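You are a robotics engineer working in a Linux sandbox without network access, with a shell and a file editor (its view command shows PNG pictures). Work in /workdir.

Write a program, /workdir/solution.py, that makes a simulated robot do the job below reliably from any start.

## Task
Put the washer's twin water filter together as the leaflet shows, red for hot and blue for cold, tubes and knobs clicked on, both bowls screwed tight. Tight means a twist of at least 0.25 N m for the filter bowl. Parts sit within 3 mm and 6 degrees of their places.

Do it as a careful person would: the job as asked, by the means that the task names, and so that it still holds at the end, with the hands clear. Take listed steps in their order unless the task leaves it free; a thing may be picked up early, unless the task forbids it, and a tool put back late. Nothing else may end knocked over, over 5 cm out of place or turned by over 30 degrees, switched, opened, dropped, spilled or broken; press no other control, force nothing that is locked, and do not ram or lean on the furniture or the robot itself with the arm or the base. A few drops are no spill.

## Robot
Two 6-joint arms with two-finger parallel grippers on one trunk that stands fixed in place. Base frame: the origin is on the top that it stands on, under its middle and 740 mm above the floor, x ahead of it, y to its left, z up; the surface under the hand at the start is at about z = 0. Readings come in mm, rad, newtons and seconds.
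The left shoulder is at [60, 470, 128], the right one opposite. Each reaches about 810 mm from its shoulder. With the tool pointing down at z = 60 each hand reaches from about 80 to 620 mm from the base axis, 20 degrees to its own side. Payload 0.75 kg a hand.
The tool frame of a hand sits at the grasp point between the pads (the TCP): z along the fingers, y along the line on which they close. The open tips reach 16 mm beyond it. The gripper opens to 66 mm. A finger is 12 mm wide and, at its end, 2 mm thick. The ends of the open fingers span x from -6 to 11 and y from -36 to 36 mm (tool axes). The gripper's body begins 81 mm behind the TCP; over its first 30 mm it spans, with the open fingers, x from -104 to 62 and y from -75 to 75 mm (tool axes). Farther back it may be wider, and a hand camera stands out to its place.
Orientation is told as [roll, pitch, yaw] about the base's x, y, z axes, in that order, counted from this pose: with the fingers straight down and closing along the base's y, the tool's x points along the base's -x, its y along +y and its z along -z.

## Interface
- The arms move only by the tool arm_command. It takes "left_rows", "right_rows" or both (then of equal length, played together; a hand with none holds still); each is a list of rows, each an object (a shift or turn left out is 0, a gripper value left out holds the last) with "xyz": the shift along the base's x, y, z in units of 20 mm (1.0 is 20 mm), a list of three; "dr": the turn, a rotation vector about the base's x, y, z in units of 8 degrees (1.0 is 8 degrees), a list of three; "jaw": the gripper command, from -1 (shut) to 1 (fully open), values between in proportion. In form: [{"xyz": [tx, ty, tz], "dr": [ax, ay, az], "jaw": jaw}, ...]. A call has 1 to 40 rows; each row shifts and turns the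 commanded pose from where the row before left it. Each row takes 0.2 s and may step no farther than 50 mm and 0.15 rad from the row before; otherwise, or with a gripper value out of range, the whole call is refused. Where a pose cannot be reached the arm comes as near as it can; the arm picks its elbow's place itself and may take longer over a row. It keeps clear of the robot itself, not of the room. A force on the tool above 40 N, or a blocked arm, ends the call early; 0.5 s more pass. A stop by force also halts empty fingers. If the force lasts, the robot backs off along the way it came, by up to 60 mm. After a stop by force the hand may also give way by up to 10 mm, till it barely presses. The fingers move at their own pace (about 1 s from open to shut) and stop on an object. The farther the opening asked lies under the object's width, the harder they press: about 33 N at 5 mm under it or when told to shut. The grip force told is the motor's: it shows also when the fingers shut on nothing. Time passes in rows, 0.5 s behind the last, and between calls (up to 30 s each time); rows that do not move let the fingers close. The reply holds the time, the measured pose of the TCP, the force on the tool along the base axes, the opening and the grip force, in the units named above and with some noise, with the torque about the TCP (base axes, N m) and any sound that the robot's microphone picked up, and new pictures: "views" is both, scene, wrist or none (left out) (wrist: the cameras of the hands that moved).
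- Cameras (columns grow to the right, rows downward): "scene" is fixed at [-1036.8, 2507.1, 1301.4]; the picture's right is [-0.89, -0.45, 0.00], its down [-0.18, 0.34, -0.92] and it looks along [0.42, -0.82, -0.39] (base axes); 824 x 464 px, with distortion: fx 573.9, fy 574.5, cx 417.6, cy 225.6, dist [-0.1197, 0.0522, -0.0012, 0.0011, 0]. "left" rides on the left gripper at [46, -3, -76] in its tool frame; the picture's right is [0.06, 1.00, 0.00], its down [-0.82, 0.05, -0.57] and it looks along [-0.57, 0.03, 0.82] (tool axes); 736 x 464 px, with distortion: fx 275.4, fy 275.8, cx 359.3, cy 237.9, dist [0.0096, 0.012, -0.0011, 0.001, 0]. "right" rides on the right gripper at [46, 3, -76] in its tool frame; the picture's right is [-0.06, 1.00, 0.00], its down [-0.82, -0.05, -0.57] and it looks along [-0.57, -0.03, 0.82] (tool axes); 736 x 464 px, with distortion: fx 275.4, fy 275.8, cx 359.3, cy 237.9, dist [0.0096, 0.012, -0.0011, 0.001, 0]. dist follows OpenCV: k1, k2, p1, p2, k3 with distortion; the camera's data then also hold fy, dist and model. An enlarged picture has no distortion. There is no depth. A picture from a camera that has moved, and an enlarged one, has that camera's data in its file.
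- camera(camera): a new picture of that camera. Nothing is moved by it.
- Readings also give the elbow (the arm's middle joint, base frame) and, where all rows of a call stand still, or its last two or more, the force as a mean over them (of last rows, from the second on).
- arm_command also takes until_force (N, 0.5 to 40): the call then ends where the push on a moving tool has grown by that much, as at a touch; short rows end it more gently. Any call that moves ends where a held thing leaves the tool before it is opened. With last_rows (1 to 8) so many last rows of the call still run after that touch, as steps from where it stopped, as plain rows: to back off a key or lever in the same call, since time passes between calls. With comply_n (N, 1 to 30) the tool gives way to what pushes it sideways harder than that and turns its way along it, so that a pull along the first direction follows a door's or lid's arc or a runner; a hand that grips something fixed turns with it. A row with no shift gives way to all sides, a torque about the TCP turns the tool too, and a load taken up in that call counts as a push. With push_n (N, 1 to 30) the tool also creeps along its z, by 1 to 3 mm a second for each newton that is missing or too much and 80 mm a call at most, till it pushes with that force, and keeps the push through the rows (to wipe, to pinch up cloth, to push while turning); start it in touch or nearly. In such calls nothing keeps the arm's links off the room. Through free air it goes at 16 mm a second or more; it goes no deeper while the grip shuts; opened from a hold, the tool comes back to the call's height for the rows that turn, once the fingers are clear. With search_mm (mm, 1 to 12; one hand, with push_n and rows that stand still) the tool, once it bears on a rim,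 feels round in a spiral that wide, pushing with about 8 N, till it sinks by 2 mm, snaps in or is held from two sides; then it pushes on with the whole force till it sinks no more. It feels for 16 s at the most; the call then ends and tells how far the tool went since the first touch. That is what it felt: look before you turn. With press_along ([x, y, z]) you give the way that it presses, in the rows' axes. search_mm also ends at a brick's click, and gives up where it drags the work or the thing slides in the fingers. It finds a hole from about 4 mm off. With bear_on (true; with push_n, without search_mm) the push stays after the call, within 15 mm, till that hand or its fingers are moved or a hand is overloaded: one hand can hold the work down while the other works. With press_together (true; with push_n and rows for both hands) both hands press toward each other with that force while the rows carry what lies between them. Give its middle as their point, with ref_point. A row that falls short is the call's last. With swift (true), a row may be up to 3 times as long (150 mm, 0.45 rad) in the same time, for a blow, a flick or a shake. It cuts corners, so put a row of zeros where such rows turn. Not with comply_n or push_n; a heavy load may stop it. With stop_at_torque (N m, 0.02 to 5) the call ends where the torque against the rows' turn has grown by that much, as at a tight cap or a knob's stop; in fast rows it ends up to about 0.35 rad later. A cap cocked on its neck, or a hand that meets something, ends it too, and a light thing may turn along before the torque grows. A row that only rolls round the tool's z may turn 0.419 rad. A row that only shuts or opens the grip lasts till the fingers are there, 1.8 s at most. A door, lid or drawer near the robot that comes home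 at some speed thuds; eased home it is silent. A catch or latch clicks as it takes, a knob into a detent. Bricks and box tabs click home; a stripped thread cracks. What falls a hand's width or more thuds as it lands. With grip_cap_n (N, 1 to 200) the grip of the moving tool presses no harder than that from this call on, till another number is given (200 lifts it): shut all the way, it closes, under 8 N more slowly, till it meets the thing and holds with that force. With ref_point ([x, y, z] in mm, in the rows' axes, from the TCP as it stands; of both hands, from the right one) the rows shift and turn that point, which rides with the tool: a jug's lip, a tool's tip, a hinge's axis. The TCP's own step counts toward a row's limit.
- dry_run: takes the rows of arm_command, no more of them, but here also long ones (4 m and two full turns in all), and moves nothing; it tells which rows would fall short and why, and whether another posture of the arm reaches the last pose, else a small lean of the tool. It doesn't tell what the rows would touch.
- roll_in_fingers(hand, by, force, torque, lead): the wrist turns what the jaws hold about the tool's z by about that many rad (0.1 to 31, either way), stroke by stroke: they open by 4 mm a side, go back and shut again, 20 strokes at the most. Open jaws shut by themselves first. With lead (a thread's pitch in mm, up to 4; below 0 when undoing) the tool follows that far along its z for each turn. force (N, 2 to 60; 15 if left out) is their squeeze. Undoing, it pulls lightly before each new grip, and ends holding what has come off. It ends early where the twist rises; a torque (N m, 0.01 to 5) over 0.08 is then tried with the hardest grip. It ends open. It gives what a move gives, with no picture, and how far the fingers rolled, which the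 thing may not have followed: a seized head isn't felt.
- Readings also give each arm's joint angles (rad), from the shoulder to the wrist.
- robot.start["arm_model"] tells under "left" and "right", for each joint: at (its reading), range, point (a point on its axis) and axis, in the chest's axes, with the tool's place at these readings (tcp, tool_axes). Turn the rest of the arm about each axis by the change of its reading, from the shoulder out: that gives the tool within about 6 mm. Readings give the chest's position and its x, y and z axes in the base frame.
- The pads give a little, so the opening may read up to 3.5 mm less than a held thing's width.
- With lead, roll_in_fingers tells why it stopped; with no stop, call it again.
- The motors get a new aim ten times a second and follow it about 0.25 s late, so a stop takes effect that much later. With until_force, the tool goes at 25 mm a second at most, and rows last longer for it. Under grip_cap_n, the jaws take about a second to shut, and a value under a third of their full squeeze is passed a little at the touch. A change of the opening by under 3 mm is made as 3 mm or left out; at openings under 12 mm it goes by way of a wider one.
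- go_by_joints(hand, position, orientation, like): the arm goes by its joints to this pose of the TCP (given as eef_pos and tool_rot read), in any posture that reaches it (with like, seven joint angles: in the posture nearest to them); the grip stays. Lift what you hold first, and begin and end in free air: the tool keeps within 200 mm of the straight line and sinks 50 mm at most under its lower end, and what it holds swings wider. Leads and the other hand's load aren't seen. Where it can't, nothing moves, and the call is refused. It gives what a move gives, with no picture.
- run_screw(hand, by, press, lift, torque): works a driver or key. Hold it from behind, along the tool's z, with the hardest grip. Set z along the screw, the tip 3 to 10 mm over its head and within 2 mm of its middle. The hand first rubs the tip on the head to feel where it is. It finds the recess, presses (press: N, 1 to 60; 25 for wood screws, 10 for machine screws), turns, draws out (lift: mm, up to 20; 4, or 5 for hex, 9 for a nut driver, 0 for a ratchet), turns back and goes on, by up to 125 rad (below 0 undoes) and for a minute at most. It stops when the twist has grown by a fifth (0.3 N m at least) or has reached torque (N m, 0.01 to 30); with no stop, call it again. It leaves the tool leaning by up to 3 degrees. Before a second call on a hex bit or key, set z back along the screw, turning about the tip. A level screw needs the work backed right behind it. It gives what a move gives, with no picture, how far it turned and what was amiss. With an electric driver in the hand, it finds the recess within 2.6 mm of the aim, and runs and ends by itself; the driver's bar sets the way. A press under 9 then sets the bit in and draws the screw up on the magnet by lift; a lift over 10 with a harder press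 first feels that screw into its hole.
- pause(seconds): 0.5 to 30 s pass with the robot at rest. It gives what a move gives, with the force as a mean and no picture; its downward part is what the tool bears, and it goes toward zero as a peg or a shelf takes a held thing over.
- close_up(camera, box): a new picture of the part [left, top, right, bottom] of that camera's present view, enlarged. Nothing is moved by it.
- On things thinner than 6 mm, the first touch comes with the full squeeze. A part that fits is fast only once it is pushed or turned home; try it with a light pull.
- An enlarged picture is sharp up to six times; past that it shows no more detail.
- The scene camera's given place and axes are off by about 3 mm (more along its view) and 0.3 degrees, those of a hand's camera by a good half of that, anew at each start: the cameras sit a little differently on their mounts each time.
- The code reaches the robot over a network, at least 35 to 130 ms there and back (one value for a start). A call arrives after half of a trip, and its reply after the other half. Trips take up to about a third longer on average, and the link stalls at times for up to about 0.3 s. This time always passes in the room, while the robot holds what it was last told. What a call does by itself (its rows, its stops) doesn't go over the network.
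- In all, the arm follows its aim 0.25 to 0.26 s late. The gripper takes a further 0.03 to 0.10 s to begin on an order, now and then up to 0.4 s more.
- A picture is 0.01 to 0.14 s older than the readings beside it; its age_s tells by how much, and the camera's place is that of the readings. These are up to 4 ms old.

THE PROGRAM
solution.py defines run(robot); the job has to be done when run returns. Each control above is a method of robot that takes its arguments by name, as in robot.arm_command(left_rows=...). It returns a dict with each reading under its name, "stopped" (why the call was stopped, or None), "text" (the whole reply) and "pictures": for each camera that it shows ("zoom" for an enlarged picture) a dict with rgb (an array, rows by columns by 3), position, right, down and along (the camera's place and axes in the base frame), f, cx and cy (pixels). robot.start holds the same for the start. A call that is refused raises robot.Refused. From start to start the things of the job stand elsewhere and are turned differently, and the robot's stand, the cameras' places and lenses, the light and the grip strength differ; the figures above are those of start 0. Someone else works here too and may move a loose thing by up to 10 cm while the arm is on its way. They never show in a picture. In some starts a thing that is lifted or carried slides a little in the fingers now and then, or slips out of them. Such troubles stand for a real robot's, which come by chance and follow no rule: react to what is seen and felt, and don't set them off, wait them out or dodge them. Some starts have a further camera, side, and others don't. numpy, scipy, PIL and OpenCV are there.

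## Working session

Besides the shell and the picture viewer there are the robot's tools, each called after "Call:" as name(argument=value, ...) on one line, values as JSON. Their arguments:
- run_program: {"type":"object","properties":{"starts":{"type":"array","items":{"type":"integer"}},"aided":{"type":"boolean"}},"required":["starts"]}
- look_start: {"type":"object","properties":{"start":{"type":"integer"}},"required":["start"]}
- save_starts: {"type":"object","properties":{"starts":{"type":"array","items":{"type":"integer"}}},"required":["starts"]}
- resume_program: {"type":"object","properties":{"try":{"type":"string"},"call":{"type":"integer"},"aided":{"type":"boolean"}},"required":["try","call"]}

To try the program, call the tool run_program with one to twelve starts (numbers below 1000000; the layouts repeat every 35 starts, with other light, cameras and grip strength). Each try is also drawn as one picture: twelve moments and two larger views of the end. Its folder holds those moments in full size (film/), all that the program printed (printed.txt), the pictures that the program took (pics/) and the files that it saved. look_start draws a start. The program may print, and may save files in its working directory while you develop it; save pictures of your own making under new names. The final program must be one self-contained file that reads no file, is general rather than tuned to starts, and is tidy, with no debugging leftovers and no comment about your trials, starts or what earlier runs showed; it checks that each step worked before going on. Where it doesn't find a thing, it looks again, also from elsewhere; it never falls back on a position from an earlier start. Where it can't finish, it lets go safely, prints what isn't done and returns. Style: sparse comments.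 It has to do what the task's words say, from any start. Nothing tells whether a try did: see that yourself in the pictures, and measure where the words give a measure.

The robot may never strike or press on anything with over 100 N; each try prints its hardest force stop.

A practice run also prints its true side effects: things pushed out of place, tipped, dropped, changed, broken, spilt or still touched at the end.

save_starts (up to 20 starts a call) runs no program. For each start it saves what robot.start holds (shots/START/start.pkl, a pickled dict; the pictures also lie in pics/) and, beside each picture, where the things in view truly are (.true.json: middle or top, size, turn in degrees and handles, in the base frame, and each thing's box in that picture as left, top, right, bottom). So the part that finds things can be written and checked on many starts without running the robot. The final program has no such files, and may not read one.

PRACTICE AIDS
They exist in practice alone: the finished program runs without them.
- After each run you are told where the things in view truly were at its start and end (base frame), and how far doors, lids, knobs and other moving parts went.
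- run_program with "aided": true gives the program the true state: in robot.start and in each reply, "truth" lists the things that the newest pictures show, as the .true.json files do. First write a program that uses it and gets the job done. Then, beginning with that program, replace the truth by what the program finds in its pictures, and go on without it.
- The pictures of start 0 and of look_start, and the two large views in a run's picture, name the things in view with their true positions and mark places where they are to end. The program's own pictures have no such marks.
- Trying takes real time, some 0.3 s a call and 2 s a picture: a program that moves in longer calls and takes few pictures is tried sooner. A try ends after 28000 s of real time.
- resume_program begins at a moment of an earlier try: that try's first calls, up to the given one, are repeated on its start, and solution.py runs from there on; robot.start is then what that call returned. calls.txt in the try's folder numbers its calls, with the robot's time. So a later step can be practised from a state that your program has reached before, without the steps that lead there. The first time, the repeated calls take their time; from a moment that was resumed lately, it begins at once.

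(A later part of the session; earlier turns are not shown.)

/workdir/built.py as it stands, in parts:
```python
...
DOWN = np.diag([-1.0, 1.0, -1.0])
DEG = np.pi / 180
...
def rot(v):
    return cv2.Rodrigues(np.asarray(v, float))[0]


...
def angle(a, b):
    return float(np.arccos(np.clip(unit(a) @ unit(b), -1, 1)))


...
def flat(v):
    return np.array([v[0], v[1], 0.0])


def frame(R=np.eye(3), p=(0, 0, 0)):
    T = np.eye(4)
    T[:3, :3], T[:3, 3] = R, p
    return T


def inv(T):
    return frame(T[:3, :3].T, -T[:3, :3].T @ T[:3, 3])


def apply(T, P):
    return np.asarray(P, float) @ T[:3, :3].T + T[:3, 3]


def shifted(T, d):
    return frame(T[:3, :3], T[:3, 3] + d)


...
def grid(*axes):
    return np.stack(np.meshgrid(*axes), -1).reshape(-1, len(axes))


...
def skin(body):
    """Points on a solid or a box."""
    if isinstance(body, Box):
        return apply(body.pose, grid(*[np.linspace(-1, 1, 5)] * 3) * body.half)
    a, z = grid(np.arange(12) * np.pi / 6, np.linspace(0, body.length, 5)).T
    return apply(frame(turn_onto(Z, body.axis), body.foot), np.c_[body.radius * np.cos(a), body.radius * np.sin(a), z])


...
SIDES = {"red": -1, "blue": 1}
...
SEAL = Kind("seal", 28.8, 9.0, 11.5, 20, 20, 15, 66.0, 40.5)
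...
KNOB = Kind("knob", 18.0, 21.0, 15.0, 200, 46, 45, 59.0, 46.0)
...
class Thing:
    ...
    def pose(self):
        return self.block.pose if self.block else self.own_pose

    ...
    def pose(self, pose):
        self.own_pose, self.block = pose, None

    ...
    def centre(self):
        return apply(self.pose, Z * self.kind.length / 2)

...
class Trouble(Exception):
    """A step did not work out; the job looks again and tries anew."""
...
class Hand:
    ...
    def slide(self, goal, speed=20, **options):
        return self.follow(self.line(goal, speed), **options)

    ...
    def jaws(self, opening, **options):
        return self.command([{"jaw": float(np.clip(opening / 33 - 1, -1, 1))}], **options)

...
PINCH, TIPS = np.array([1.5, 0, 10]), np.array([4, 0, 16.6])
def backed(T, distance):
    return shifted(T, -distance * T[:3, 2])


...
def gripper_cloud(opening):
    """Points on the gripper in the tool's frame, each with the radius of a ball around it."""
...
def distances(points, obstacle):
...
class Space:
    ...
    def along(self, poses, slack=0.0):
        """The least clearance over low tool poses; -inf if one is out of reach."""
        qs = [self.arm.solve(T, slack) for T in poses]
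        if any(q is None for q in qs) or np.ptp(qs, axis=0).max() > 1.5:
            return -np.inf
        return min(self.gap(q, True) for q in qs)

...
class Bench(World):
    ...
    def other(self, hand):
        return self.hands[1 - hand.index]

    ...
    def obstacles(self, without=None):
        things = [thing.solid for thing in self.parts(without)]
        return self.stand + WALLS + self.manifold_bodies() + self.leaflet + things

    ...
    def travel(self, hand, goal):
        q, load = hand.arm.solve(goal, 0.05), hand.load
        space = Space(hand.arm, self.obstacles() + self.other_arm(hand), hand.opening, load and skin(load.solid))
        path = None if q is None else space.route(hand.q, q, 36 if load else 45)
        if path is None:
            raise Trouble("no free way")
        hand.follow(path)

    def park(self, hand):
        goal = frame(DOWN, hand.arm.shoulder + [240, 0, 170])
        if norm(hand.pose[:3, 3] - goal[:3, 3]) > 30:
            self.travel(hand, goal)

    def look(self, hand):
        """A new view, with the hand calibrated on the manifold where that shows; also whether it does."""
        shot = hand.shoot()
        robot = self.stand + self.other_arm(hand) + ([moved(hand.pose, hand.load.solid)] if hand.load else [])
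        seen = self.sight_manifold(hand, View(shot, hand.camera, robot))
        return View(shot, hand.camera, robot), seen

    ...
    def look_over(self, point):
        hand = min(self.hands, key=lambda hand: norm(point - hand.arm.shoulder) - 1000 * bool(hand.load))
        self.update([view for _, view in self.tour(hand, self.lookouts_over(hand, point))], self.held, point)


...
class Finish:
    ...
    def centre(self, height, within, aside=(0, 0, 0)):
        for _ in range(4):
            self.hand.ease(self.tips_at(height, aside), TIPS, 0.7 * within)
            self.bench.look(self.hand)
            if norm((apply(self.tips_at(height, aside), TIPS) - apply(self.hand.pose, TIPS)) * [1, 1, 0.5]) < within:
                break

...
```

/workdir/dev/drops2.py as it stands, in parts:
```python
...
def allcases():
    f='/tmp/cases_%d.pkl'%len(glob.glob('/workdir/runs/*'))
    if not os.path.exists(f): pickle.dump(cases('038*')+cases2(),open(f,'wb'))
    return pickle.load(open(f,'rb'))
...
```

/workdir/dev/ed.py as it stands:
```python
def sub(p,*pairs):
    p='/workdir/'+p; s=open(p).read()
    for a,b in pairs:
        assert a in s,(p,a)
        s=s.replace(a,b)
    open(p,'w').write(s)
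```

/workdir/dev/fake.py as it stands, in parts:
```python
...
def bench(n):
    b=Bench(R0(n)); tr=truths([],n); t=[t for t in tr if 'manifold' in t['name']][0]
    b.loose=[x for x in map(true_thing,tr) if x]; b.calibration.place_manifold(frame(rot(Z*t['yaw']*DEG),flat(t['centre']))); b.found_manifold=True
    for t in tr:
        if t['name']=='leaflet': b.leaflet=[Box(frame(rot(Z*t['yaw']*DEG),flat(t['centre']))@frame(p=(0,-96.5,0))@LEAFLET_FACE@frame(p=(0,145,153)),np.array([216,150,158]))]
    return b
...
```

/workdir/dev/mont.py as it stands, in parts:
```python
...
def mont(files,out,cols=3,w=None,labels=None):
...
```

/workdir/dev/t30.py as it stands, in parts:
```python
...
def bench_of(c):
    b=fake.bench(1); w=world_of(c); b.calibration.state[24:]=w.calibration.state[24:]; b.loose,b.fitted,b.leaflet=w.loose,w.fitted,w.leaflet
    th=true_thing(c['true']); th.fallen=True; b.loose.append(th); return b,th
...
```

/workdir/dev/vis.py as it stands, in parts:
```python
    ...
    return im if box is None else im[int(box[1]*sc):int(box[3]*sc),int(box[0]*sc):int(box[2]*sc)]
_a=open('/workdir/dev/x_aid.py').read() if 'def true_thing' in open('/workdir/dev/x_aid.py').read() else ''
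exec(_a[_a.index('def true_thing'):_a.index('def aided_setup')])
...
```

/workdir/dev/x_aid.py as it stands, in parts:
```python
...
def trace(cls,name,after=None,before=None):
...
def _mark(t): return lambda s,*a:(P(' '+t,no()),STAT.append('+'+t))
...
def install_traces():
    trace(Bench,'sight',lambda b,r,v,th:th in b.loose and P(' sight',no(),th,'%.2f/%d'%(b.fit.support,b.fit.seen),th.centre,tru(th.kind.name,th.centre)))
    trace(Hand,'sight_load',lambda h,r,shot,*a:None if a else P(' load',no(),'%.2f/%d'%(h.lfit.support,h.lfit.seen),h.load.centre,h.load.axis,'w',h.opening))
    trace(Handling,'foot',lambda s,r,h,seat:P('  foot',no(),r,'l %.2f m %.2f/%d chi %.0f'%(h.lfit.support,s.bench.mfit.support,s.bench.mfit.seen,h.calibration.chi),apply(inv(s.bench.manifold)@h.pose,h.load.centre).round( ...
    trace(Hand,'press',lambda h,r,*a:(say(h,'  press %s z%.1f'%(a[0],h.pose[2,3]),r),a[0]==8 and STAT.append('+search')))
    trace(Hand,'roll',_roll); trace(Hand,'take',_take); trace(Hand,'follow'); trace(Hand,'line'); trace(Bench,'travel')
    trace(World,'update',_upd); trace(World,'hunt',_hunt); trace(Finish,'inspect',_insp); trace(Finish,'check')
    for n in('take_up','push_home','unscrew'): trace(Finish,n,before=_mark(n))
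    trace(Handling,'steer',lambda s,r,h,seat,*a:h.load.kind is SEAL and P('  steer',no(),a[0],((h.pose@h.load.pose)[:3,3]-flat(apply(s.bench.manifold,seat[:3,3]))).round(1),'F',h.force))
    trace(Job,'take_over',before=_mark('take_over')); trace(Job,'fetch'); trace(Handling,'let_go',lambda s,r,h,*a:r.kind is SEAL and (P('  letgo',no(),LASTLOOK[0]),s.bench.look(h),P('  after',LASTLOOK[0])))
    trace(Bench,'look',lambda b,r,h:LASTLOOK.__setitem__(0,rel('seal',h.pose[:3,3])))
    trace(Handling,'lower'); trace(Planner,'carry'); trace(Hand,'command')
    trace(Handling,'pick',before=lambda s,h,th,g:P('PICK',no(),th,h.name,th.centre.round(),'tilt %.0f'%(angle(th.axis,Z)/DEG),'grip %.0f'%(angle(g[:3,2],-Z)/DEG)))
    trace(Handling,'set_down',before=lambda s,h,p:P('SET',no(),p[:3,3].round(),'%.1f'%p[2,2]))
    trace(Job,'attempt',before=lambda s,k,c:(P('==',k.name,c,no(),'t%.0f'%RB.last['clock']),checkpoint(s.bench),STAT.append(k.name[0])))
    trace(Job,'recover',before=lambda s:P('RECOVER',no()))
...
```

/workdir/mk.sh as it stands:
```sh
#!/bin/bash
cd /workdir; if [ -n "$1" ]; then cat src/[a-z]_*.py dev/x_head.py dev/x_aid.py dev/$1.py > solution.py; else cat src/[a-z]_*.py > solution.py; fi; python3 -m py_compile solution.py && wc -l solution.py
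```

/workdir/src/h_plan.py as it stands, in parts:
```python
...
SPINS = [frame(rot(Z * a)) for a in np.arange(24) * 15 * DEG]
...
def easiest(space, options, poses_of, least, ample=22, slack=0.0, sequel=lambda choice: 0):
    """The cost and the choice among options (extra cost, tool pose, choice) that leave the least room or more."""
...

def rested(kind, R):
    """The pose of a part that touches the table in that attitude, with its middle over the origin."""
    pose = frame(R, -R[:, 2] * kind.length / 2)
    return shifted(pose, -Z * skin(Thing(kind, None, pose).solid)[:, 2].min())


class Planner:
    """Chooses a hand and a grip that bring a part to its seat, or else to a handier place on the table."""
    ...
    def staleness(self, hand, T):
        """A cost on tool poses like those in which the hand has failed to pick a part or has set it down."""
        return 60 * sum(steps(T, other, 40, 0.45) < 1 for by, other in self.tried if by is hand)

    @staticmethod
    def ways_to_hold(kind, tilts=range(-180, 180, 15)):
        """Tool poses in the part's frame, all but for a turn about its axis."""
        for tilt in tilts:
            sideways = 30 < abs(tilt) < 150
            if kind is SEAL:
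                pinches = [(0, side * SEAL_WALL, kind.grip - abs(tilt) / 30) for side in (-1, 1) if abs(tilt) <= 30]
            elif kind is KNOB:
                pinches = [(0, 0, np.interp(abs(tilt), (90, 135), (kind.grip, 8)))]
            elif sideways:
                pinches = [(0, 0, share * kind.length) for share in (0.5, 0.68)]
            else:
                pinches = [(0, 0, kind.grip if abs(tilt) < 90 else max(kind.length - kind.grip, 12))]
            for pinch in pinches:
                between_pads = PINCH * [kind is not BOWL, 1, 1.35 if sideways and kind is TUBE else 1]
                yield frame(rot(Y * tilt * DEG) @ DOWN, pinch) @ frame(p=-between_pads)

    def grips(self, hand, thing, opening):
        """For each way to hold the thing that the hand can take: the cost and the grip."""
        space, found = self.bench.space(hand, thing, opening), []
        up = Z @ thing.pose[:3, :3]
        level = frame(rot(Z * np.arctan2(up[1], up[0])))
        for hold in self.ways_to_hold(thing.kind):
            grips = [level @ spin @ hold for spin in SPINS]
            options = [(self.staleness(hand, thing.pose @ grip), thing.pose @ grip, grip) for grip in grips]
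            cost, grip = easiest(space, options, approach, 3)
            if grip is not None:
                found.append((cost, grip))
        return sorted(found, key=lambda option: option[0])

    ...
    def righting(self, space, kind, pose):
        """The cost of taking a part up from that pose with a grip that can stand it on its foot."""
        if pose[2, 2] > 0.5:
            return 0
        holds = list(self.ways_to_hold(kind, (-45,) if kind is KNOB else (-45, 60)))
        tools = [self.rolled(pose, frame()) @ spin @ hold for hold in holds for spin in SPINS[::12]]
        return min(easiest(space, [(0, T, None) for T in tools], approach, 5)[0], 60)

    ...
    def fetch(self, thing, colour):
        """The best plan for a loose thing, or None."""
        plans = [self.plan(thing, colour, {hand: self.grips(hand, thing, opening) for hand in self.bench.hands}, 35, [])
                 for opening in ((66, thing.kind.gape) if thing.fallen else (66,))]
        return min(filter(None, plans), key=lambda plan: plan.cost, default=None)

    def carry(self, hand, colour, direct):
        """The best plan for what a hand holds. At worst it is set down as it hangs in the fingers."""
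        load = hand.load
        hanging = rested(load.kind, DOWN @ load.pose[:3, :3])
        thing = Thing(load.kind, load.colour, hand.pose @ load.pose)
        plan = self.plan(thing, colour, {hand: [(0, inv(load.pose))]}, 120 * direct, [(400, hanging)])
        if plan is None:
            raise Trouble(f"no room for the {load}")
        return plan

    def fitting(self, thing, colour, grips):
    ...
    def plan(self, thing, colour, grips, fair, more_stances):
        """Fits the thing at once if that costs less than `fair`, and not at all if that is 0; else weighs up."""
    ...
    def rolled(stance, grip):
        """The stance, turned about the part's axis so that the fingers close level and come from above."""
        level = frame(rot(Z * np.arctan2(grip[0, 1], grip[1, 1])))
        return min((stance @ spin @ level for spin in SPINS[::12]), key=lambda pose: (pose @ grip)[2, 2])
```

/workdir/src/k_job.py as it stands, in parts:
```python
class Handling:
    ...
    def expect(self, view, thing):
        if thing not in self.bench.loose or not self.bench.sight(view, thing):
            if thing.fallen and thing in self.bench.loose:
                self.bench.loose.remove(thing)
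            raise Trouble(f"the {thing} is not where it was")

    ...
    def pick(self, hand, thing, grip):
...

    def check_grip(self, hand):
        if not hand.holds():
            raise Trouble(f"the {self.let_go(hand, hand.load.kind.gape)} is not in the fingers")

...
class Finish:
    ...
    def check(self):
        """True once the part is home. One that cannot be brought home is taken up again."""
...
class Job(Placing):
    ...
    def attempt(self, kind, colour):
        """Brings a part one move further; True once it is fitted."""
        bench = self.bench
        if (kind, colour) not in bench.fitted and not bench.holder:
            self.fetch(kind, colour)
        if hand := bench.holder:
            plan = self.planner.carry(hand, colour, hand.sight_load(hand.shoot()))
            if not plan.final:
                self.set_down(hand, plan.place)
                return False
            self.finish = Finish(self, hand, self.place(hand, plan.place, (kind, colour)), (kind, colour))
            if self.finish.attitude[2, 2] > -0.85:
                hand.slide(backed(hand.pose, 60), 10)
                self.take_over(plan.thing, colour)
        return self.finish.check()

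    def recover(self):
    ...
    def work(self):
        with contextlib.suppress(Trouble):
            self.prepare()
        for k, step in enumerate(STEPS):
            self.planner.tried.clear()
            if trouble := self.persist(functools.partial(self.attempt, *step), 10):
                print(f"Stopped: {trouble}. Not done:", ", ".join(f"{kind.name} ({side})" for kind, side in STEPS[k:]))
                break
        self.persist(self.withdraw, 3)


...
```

```bash
cd /workdir/dev; ./r <<'E'
from ed import sub
sub('src/h_plan.py',
('''        holds = list(self.ways_to_hold(kind, (-45,) if kind is KNOB else (-45, 60)))
        tools = [self.rolled(pose, frame()) @ spin @ hold for hold in holds for spin in SPINS[::12]]
''','''        holds = self.ways_to_hold(kind, [45] if kind is KNOB else [45, -60])
        tools = [pose @ levelling(pose) @ spin @ hold for hold in holds for spin in SPINS[::12]]
'''),
('''        up = Z @ thing.pose[:3, :3]
        level = frame(rot(Z * np.arctan2(up[1], up[0])))
''',''),
('grips = [level @ spin @ hold for spin in SPINS]','grips = [levelling(thing.pose) @ spin @ hold for spin in SPINS]'),
('''def rested(kind''','''def levelling(pose):
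    """The turn about a part's axis that makes its y level."""
    return frame(rot(Z * np.arctan2(pose[2, 1], pose[2, 0])))


def rested(kind'''))
E
export OMP_NUM_THREADS=1; python3 t30.py - knob tube cartridge bowl > /tmp/o1.txt; grep -E '_' /tmp/o1.txt | cut -d']' -f2- | cut -d' ' -f2- | paste -sd'|'; grep -c NONE /tmp/o1.txt
```

```text
L90/0_(126) L60/30>(56) L0/0(-7)  25s|L105/15_(146) L60/30>(56) L0/0(-7)  15s|L75/15_(124) L45/45>(55) L0/0(-6)  26s|L120/41_(165) L60/30>(57) L0/0(-7)  8s|L75/15_(149) L60/30>(58) L0/0(-6)  11s|L105/21_(155) L30/54(58)  19s|R150/30_(217) R45/39>(60) R0/0(-7)  18s|L90/1_(151) L60/30>(57) L0/0(-7)  17s|L135/45_(169) L45/39(65)  15s|R105/15_(201) L60/30>(62) L0/0(-7)  9s|L105/21_(135) L60/30>(57) L0/0(-7)  9s|L135/45_(197) L45/39(59)  17s|R135/45_(196) R45/39(62)  11s|L90/0_(130) L60/30>(56) L0/0(-7)  19s|L105/0_(134) L60/30>(56) L0/0(-7)  17s|L120/41_(181) L45/45>(55) L0/0(-7)  11s|R135/45_(212) R45/39(79)  10s|L90/0_(135) L60/30>(74) L15/15(11)  49s|L135/45_(234) R90/6_(126) R30/54(40)  29s|L75/17_(154) L30/54(40)  9s|L120/30_(138) L45/45>(58) L0/0(-4)  12s|L105/15_(119) L60/30>(56) L0/0(-7)  41s|L135/45_(201) L45/41(83)  16s|L90/1_(149) L60/30>(58) L0/0(-7)  31s|R105/15_(152) R60/30>(58) R0/0(-5)  26s
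15
```

```bash
cd /workdir/dev; ./r <<'E'
from ed import sub
sub('src/h_plan.py',
('''            options = [(self.staleness(hand, thing.pose @ grip), thing.pose @ grip, grip) for grip in grips]
''','''            options = [(self.staleness(hand, T), T, grip) for grip in grips if (T := thing.pose @ grip)[2, 2] < -0.65]
'''))
E
cat > top.py <<'E'
from t30 import *
def topview(b,th,half=150,sc=1.0,extra=()):
    im=np.full((int(2*half*sc),int(2*half*sc),3),255,np.uint8); c=th.centre
    px=lambda P:np.int32(np.c_[half-(P[:,1]-c[1]),half-(P[:,0]-c[0])]*sc)
    obs=[o for o in b.obstacles(th)]
    for o in sorted(obs,key=lambda o:skin(o)[:,2].max()):
        P=skin(o)
        if P[:,2].min()>200: continue
        g=int(np.clip(220-P[:,2].max()*1.3,30,220)); cv2.fillConvexPoly(im,cv2.convexHull(px(P)),(g,g,g))
    cv2.polylines(im,[cv2.convexHull(px(skin(th.solid)))],True,(0,0,255),2); cv2.circle(im,tuple(px(apply(th.pose,[Z*th.kind.length]))[0].tolist()),3,(0,160,0),-1)
    for P in extra: cv2.polylines(im,[cv2.convexHull(px(P))],True,(255,0,0),1)
    return im
if __name__=='__main__':
    ims=[];ls=[]
    for c in allcases():
        if re.fullmatch(sys.argv[1],c['name']): b,th=bench_of(c); ims.append(topview(b,th,sc=.8)); ls.append('%s %s z%d/%d'%(c['name'],c['kind'][:4],th.centre[2],c['true']['tilt']))
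    mont(ims,'/tmp/m.png',6,labels=ls)
E
python3 top.py "$(grep NONE /tmp/o1.txt | cut -d' ' -f1 | paste -sd'|')|14:56|3:72|5:52"
```

```text
(no output)
```

View /tmp/m.png

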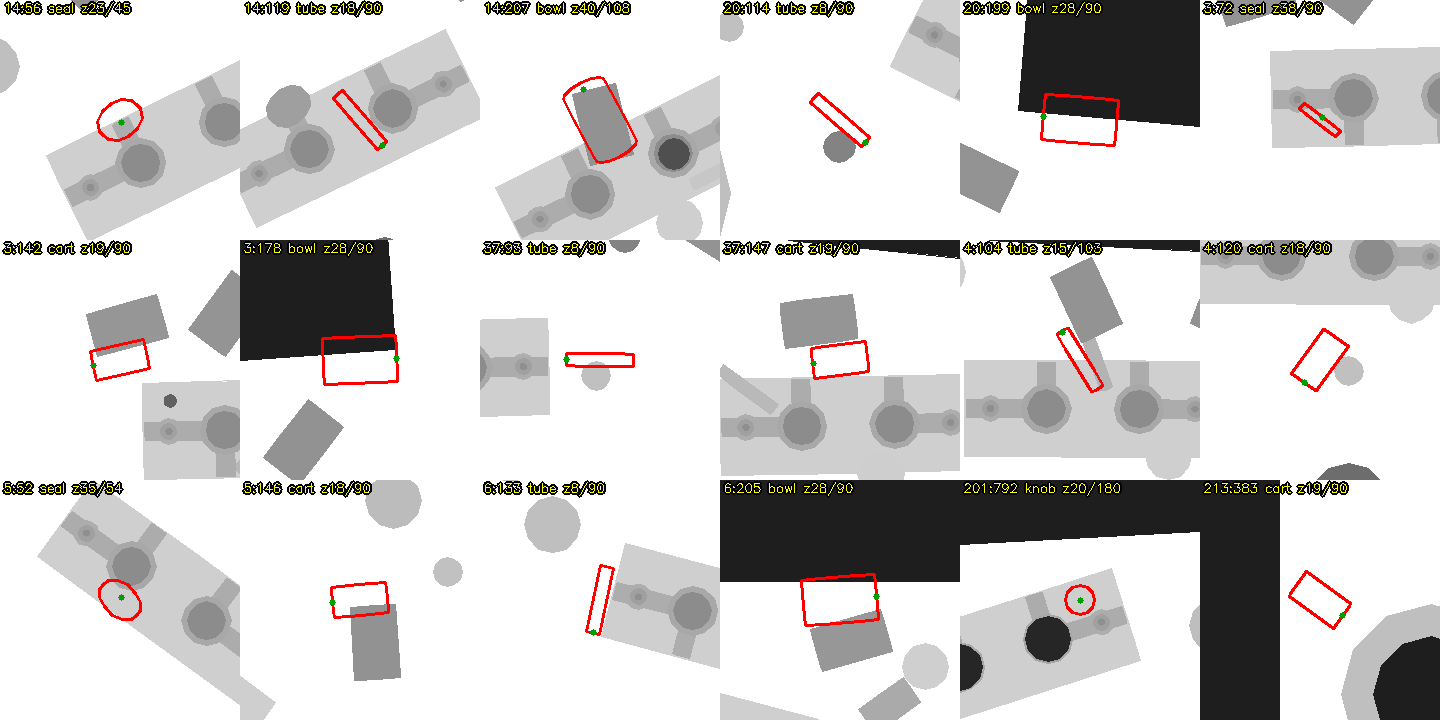

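```bash
cd /workdir/dev; ./r <<'E'
from ed import sub
sub('src/h_plan.py',
('''    def ways_to_hold(kind, tilts=range(-180, 180, 15)):
''','''    def ways_to_hold(kind, tilts=range(-180, 180, 15), shares=(0.5, 0.68)):
'''),
('for share in (0.5, 0.68)]','for share in shares]'),
('''    def grips(self, hand, thing, opening):''','''    def grips(self, hand, thing, opening, shares):'''),
('for hold in self.ways_to_hold(thing.kind):\n            grips','for hold in self.ways_to_hold(thing.kind, shares=shares):\n            grips'),
('''        plans = [self.plan(thing, colour, {hand: self.grips(hand, thing, opening) for hand in self.bench.hands}, 35, [])
                 for opening in ((66, thing.kind.gape) if thing.fallen else (66,))]
        return min(filter(None, plans), key=lambda plan: plan.cost, default=None)
''','''        for opening, shares in ((66, (0.5, 0.68)), (thing.kind.gape, (0.5, 0.68, 0.3, 0.82))):
            grips = {hand: self.grips(hand, thing, opening, shares) for hand in self.bench.hands}
            if plan := self.plan(thing, colour, grips, 35, []):
                return plan
        return None

    def push(self, thing):
        """For a part with no room round it: a hand, where its shut fingers begin, and a shift that frees it."""
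        obstacles, surface = self.bench.obstacles(thing), skin(thing.solid)
        surface = surface[surface[:, 2] > thing.centre[2] - 1]
        attitudes = [rot(Z * a * DEG) @ rot(Y * lean * DEG) @ DOWN for a, lean in grid(range(0, 360, 30), (0, 25, -25))]
        starts, best = [], (np.inf, None)
        for way, rise in itertools.product([spin[:3, 0] for spin in SPINS[::2]], (0, 0.65 * thing.kind.radius)):
            room = [min(distances(surface + far * way, o).min() for o in obstacles) for far in (0, 15, 30, 50)]
            line = thing.centre + max(rise, 7 - thing.centre[2]) * Z - np.outer(np.arange(90), way)
            behind = np.argmax(distances(line, thing.solid) > 6)
            if min(room) >= min(room[0], 0) - 1:
                starts.append((rise + max(40 - room[-1], 0), line[behind], 56 * way))
        for hand in self.bench.hands:
            space, clear = self.bench.space(hand, None, 0), self.bench.space(hand, thing, 0)
            options = [(cost + self.staleness(hand, T), T, (hand, T, shift)) for cost, tips, shift in starts
                       for T in (frame(R, tips) @ frame(p=-TIPS) for R in attitudes)]
            found = easiest(space, options, approach, 0, 8,
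                            sequel=lambda push: 0 if clear.along([shifted(*push[1:])]) > 0 else np.inf)
            best = min(best, found, key=lambda pair: pair[0])
        return best[1]
'''))
E
cat > t31.py <<'E'
from top import *
def one(c):
    b,th=bench_of(c); t0=time.time(); P=Planner(b); col=c['colour'] or [x for x in SIDES if (th.kind,x) not in b.fitted][0]; s=sim(b,th,col); b,th=bench_of(c); P=Planner(b); ex=[]
    if s=='NONE':
        t1=time.time(); p=P.push(th); s+=' push %.0fs '%(time.time()-t1)
        if p:
            h,T,sh=p; C=gripper_cloud(0)[:,:3]; ex=[apply(T,C[C[:,2]>5]),apply(shifted(T,sh),C[C[:,2]>5])]; s+='z%.0f lean %.0f '%(apply(T,TIPS)[2],angle(T[:3,2],-Z)/DEG)
            im=topview(b,th,sc=.8,extra=ex); th.pose=shifted(th.pose,sh*.9)
            if th.kind is SEAL: th.pose=frame(p=flat(th.centre)+10*Z)
            return im,c['name']+' '+s+sim(b,th,col)
    return topview(b,th,sc=.8),c['name']+' '+s
if __name__=='__main__':
    R=mp.Pool(2).map(one,[c for c in allcases() if re.fullmatch(sys.argv[1],c['name'])])
    for _,s in R: print(s)
    R=[r for r in R if 'NONE' in r[1]]; mont([r[0] for r in R],'/tmp/m.png',6,labels=[r[1].split()[0] for r in R])
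E
export OMP_NUM_THREADS=1; grep NONE /tmp/o1.txt | cut -d' ' -f1 | paste -sd'|' > /tmp/none.txt; python3 t31.py "$(cat /tmp/none.txt)|14:56|3:72|5:52"
```

```text
14:56 NONE push 1s z24 lean 0 L0/0(11) 
14:119 NONE push 1s z18 lean 0 L90/0_(156) L60/30>(57) L0/0(-6) 
14:207 L90/23_(160) L60/30>(57) L0/0(-6) 
20:114 L105/15_(192) L60/30>(106) L0/0(6) 
20:199 NONE push 0s z47 lean 25 L60/33>(151) R15/15>(50) R0/0(-6) 
3:72 NONE push 2s z57 lean 0 R0/0(25) 
3:142 NONE push 2s z19 lean 25 NONE
3:178 NONE push 0s z28 lean 25 R60/30>(84) R0/0(-6) 
37:93 NONE push 2s z8 lean 0 R90/0_(207) L60/30>(69) L0/0(-7) 
37:147 NONE push 0s z19 lean 25 R105/21_(230) R60/30>(116) L0/0(-7) 
4:104 NONE push 2s z21 lean 0 NONE
4:120 L45/47>(85) L0/0(-7) 
5:52 NONE push 1s z36 lean 0 L0/0(22) 
5:146 R60/33_(255) R60/30>(131) L15/15(28) 
6:133 NONE push 1s z13 lean 0 L60/30>(79) R0/0(-6) 
6:205 NONE push 1s z47 lean 25 L120/41_(242) L60/30>(113) R0/0(-6) 
201:792 NONE push 3s z32 lean 25 NONE
213:383 NONE push 2s 
```

View /tmp/m.png

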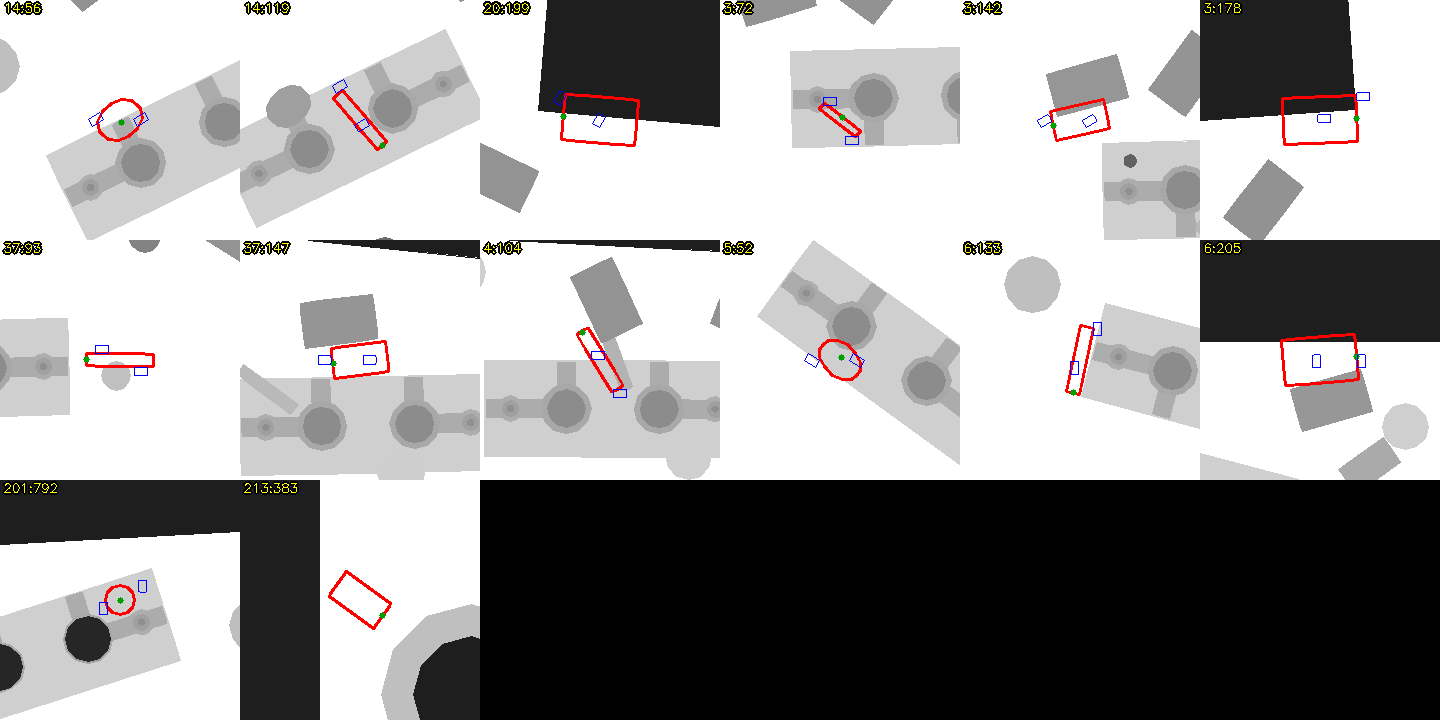

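```bash
cd /workdir/dev; ./r <<'E'
from ed import sub
sub('src/h_plan.py',
('''            room = [min(distances(surface + far * way, o).min() for o in obstacles) for far in (0, 15, 30, 50)]
''','''            room = np.array([np.min([distances(surface + far * way, o) for o in obstacles], 0)
                             for far in (0, 8, 16, 30, 50)])
            overlap = np.maximum(-room, 0).sum(1)
'''),
('''            if min(room) >= min(room[0], 0) - 1:
                starts.append((rise + max(40 - room[-1], 0), line[behind], 56 * way))
''','''            starts.append((rise + max(40 - room[-1].min(), 0) + 3 * np.ptp(overlap[[0, overlap.argmax()]]), line[behind],
                           56 * way))
'''))
sub('src/k_job.py',
('''    def check_grip(self''','''    def push_clear(self, thing):
        """Pushes a part away from what hems it in."""
        bench, push = self.bench, self.planner.push(thing)
        if push is None:
            raise Trouble(f"the {thing} is out of reach")
        hand, start, shift = push
        self.focus, stance = thing.centre + shift, inv(thing.pose) @ start
        self.planner.tried.append((hand, start))
        bench.park(bench.other(hand))
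        hand.jaws(26)
        for back in (75, 35):
            bench.travel(hand, backed(thing.pose @ stance, back))
            self.expect(bench.look(hand)[0], thing)
        hand.jaws(0)
        bench.loose.remove(thing)
        hand.slide(thing.pose @ stance, 5)
        hand.slide(shifted(thing.pose @ stance, shift), 3, until_force=20)
        hand.rise(70)
        hand.jaws(66)
        bench.look_over(self.focus)

    def check_grip(self'''),
('''        if plan is None:
            raise Trouble(f"no {kind.name} within reach")
        self.pick(plan.hand, plan.thing, plan.grip)
''','''        if plan:
            self.pick(plan.hand, plan.thing, plan.grip)
        else:
            self.push_clear(things[0])
'''),
('''        return self.finish.check()
''','''        return (kind, colour) in bench.fitted and self.finish.check()
'''))
sub('dev/x_aid.py',("    trace(Job,'take_over',before","    trace(Handling,'push_clear',before=_mark('push_clear')); trace(Job,'take_over',before"))
E
export OMP_NUM_THREADS=1; python3 t31.py "$(cat /tmp/none.txt)|14:56|3:72|5:52"
```

```text
14:56 NONE push 1s z24 lean 0 L0/0(11) 
14:119 NONE push 1s z18 lean 0 L90/0_(156) L60/30>(57) L0/0(-6) 
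14:207 L90/23_(160) L60/30>(57) L0/0(-6) 
20:114 L105/15_(192) L60/30>(106) L0/0(6) 
20:199 NONE push 0s z47 lean 25 L60/33>(151) R15/15>(50) R0/0(-6) 
3:72 NONE push 2s z57 lean 0 R0/0(25) 
3:142 NONE push 2s z19 lean 25 NONE
3:178 NONE push 0s z28 lean 25 R60/30>(84) R0/0(-6) 
37:93 NONE push 2s z8 lean 0 R90/0_(207) L60/30>(69) L0/0(-7) 
37:147 NONE push 1s z19 lean 25 R105/21_(230) R60/30>(116) L0/0(-7) 
4:104 NONE push 2s z21 lean 0 NONE
4:120 L45/47>(85) L0/0(-7) 
5:52 NONE push 1s z36 lean 0 L0/0(22) 
5:146 R60/33_(255) R60/30>(131) L15/15(28) 
6:133 NONE push 1s z13 lean 0 L60/30>(79) R0/0(-6) 
6:205 NONE push 1s z47 lean 25 L120/41_(242) L60/30>(113) R0/0(-6) 
201:792 NONE push 3s z32 lean 25 NONE
213:383 NONE push 4s 
```

```bash
cd /workdir/dev; ./r <<'E'
from ed import sub
sub('src/h_plan.py',
('''            starts.append((rise + max(40 - room[-1].min(), 0) + 3 * np.ptp(overlap[[0, overlap.argmax()]]), line[behind],
                           56 * way))
''','''            cost = rise + max(40 - room[-1].min(), 0) + 3 * (overlap.max() - overlap[0])
            starts.append((cost, line[behind], 56 * way))
'''))
sub('src/k_job.py',('self.attempt, *step), 10)','self.attempt, *step), 16)'))
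E
export OMP_NUM_THREADS=1; python3 fake.py $(seq 0 2 34) > /tmp/f1a.txt & python3 fake.py $(seq 1 2 34) > /tmp/f1b.txt; wait; diff <(cat /tmp/f0?.txt | sed 's/ [0-9]*s$//') <(cat /tmp/f1?.txt | sed 's/ [0-9]*s$//'); cd ..; ./mk.sh e18
```

```text
3c3
< 4 s:L0(6) s:R0(6) t:L0(-7) t:R0(-7) c:L45>(67)L0(-7) c:[0.87]L15(17) b:L90_(133)L60>(64)L0(-7) b:R60>(74)[0.75]R0(-5) k:L0(-6) k:R0(-6)
---
> 4 s:L0(6) s:R0(6) t:L0(-7) t:R0(-7) c:L45>(67)L0(-7) c:[0.87]L15(17) b:L90_(136)L45>(54)L0(-7) b:R60>(74)[0.75]R0(-5) k:L0(-6) k:R0(-6)
6c6
< 10 s:L0(7) s:R0(6) t:L0(-6) t:R0(-7) c:[0.80]R0(3) c:L0>(84)R0(-6) b:L0(-6) b:R105_(117)R45>(56)R0(-7) k:L0(-5) k:R0(-5)
---
> 10 s:L0(7) s:R0(6) t:L0(-6) t:R0(-7) c:[0.80]R0(3) c:L0>(84)R0(-6) b:L0(-6) b:R105_(119)R60>(56)R0(-7) k:L0(-5) k:R0(-5)
9c9
< 16 s:L0(7) s:R0(9) t:L0(-7) t:R0(-7) c:[0.85]R15(18) c:L0>(54)R0(-7) b:R90_(136)L90_(121)L45>(55)[0.89]L0(-7) b:R60>(75)R0(-7) k:L0(-6) k:R0(-6)
---
> 16 s:L0(7) s:R0(9) t:L0(-7) t:R0(-7) c:[0.85]R15(18) c:L0>(54)R0(-7) b:R90_(144)R60>(75)[0.89]L0(-7) b:R60>(75)R0(-7) k:L0(-6) k:R0(-6)
16,18c16,18
< 30 s:L0(7) s:R0(8) t:L0(-6) t:R0(-5) c:[0.72]R15(29) c:L0(-7) b:L90_(123)L60>(64)[0.73]L0(-2) b:R60>(134)[0.60]R0(9) k:L0(-4) k:R0(-5)
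< 32 s:R0(7) s:L0(7) t:R0(-6) t:L0(-6) c:R0(-5) c:L0(-6) b:R90_(121)R60>(70)R0(-6) b:L45>(56)L0(-6) k:L15>(94)R0(5) k:L45>(71)L0(-5)
< 34 s:L0(6) s:R0(6) t:L0(-7) t:R0(-7) c:R0>(65)L0(-7) c:[0.83]L15(19) b:L105_(121)L45>(61)L0(-7) b:R60>(64)R0(-7) k:L0(-6) k:R0(-4)
---
> 30 s:L0(7) s:R0(8) t:L0(-6) t:R0(-5) c:[0.72]R15(29) c:L0(-7) b:L90_(125)L60>(62)[0.73]L0(-2) b:R60>(134)[0.60]R0(9) k:L0(-4) k:R0(-5)
> 32 s:R0(7) s:L0(7) t:R0(-6) t:L0(-6) c:R0(-5) c:L0(-6) b:L60>(122)R15>(46)R0(-6) b:L45>(56)L0(-6) k:L15>(94)R0(5) k:L45(63)
> 34 s:L0(6) s:R0(6) t:L0(-7) t:R0(-7) c:R0>(65)L0(-7) c:[0.83]L15(19) b:L105_(123)L60>(57)L0(-7) b:R60>(64)R0(-7) k:L0(-6) k:R0(-4)
20c20
< 3 s:R0(7) s:? t:R0(-6) t:L0(-6) c:R0(-6) c:L0(-6) b:R90_(130)R45>(56)R0(-6) b:L45>(61)[0.84]L0(-6) k:L15>(70)R0(0) k:R15>(75)L0(0)
---
> 3 s:R0(7) s:? t:R0(-6) t:L0(-6) c:R0(-6) c:L0(-6) b:R90_(133)R45>(56)R0(-6) b:L45>(61)[0.84]L0(-6) k:L15>(70)R0(0) k:R15>(75)L0(0)
24c24
< 11 s:L0(6) s:R0(6) t:L0(-6) t:R0(-7) c:[0.73]R0(11) c:[0.72]L15(38) b:L105_(121)L45>(57)L0(-7) b:R60>(73)R0(-7) k:L0(-7) k:R0(-4)
---
> 11 s:L0(6) s:R0(6) t:L0(-6) t:R0(-7) c:[0.73]R0(11) c:[0.72]L15(38) b:L105_(123)L60>(58)L0(-7) b:R60>(73)R0(-7) k:L0(-7) k:R0(-4)
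27c27
< 17 s:L0(6) s:R0(6) t:L0(-7) t:R0(-7) c:R0>(65)L0(-6) c:[0.76]L0(8) b:L90_(116)L60>(64)L0(-7) b:R60>(65)[0.75]R0(-4) k:L0(-6) k:R0(-6)
---
> 17 s:L0(6) s:R0(6) t:L0(-7) t:R0(-7) c:R0>(65)L0(-6) c:[0.76]L0(8) b:L90_(119)L60>(57)L0(-7) b:R60>(65)[0.75]R0(-4) k:L0(-6) k:R0(-6)
31c31
< 25 s:L0(6) s:? t:L0(-7) t:[0.86]R0(-4) c:R0>(53)L0(-7) c:[0.84]L0(0) b:L90_(117)L45>(57)L0(-7) b:R60>(96)[0.75]L0(-3) k:L0(-6) k:R0(-5)
---
> 25 s:L0(6) s:? t:L0(-7) t:[0.86]R0(-4) c:R0>(53)L0(-7) c:[0.84]L0(0) b:L90_(120)L60>(59)L0(-7) b:R60>(96)[0.75]L0(-3) k:L0(-6) k:R0(-5)
35c35
< 33 s:L0(8) s:? t:R0(-6) t:L0(-6) c:R15(11) c:L0(-6) b:R60>(120)L105_(129)[0.75]L0(-2) b:L45>(56)L0(-6) k:L15>(71)R0(5) k:R0>(74)L0(-2)
---
> 33 s:L0(8) s:? t:R0(-6) t:L0(-6) c:R15(11) c:L0(-6) b:R60>(120)L105_(130)[0.75]L0(-2) b:L60>(58)L0(-6) k:L15>(71)R0(5) k:R0>(74)L0(-2)
2306 solution.py
```

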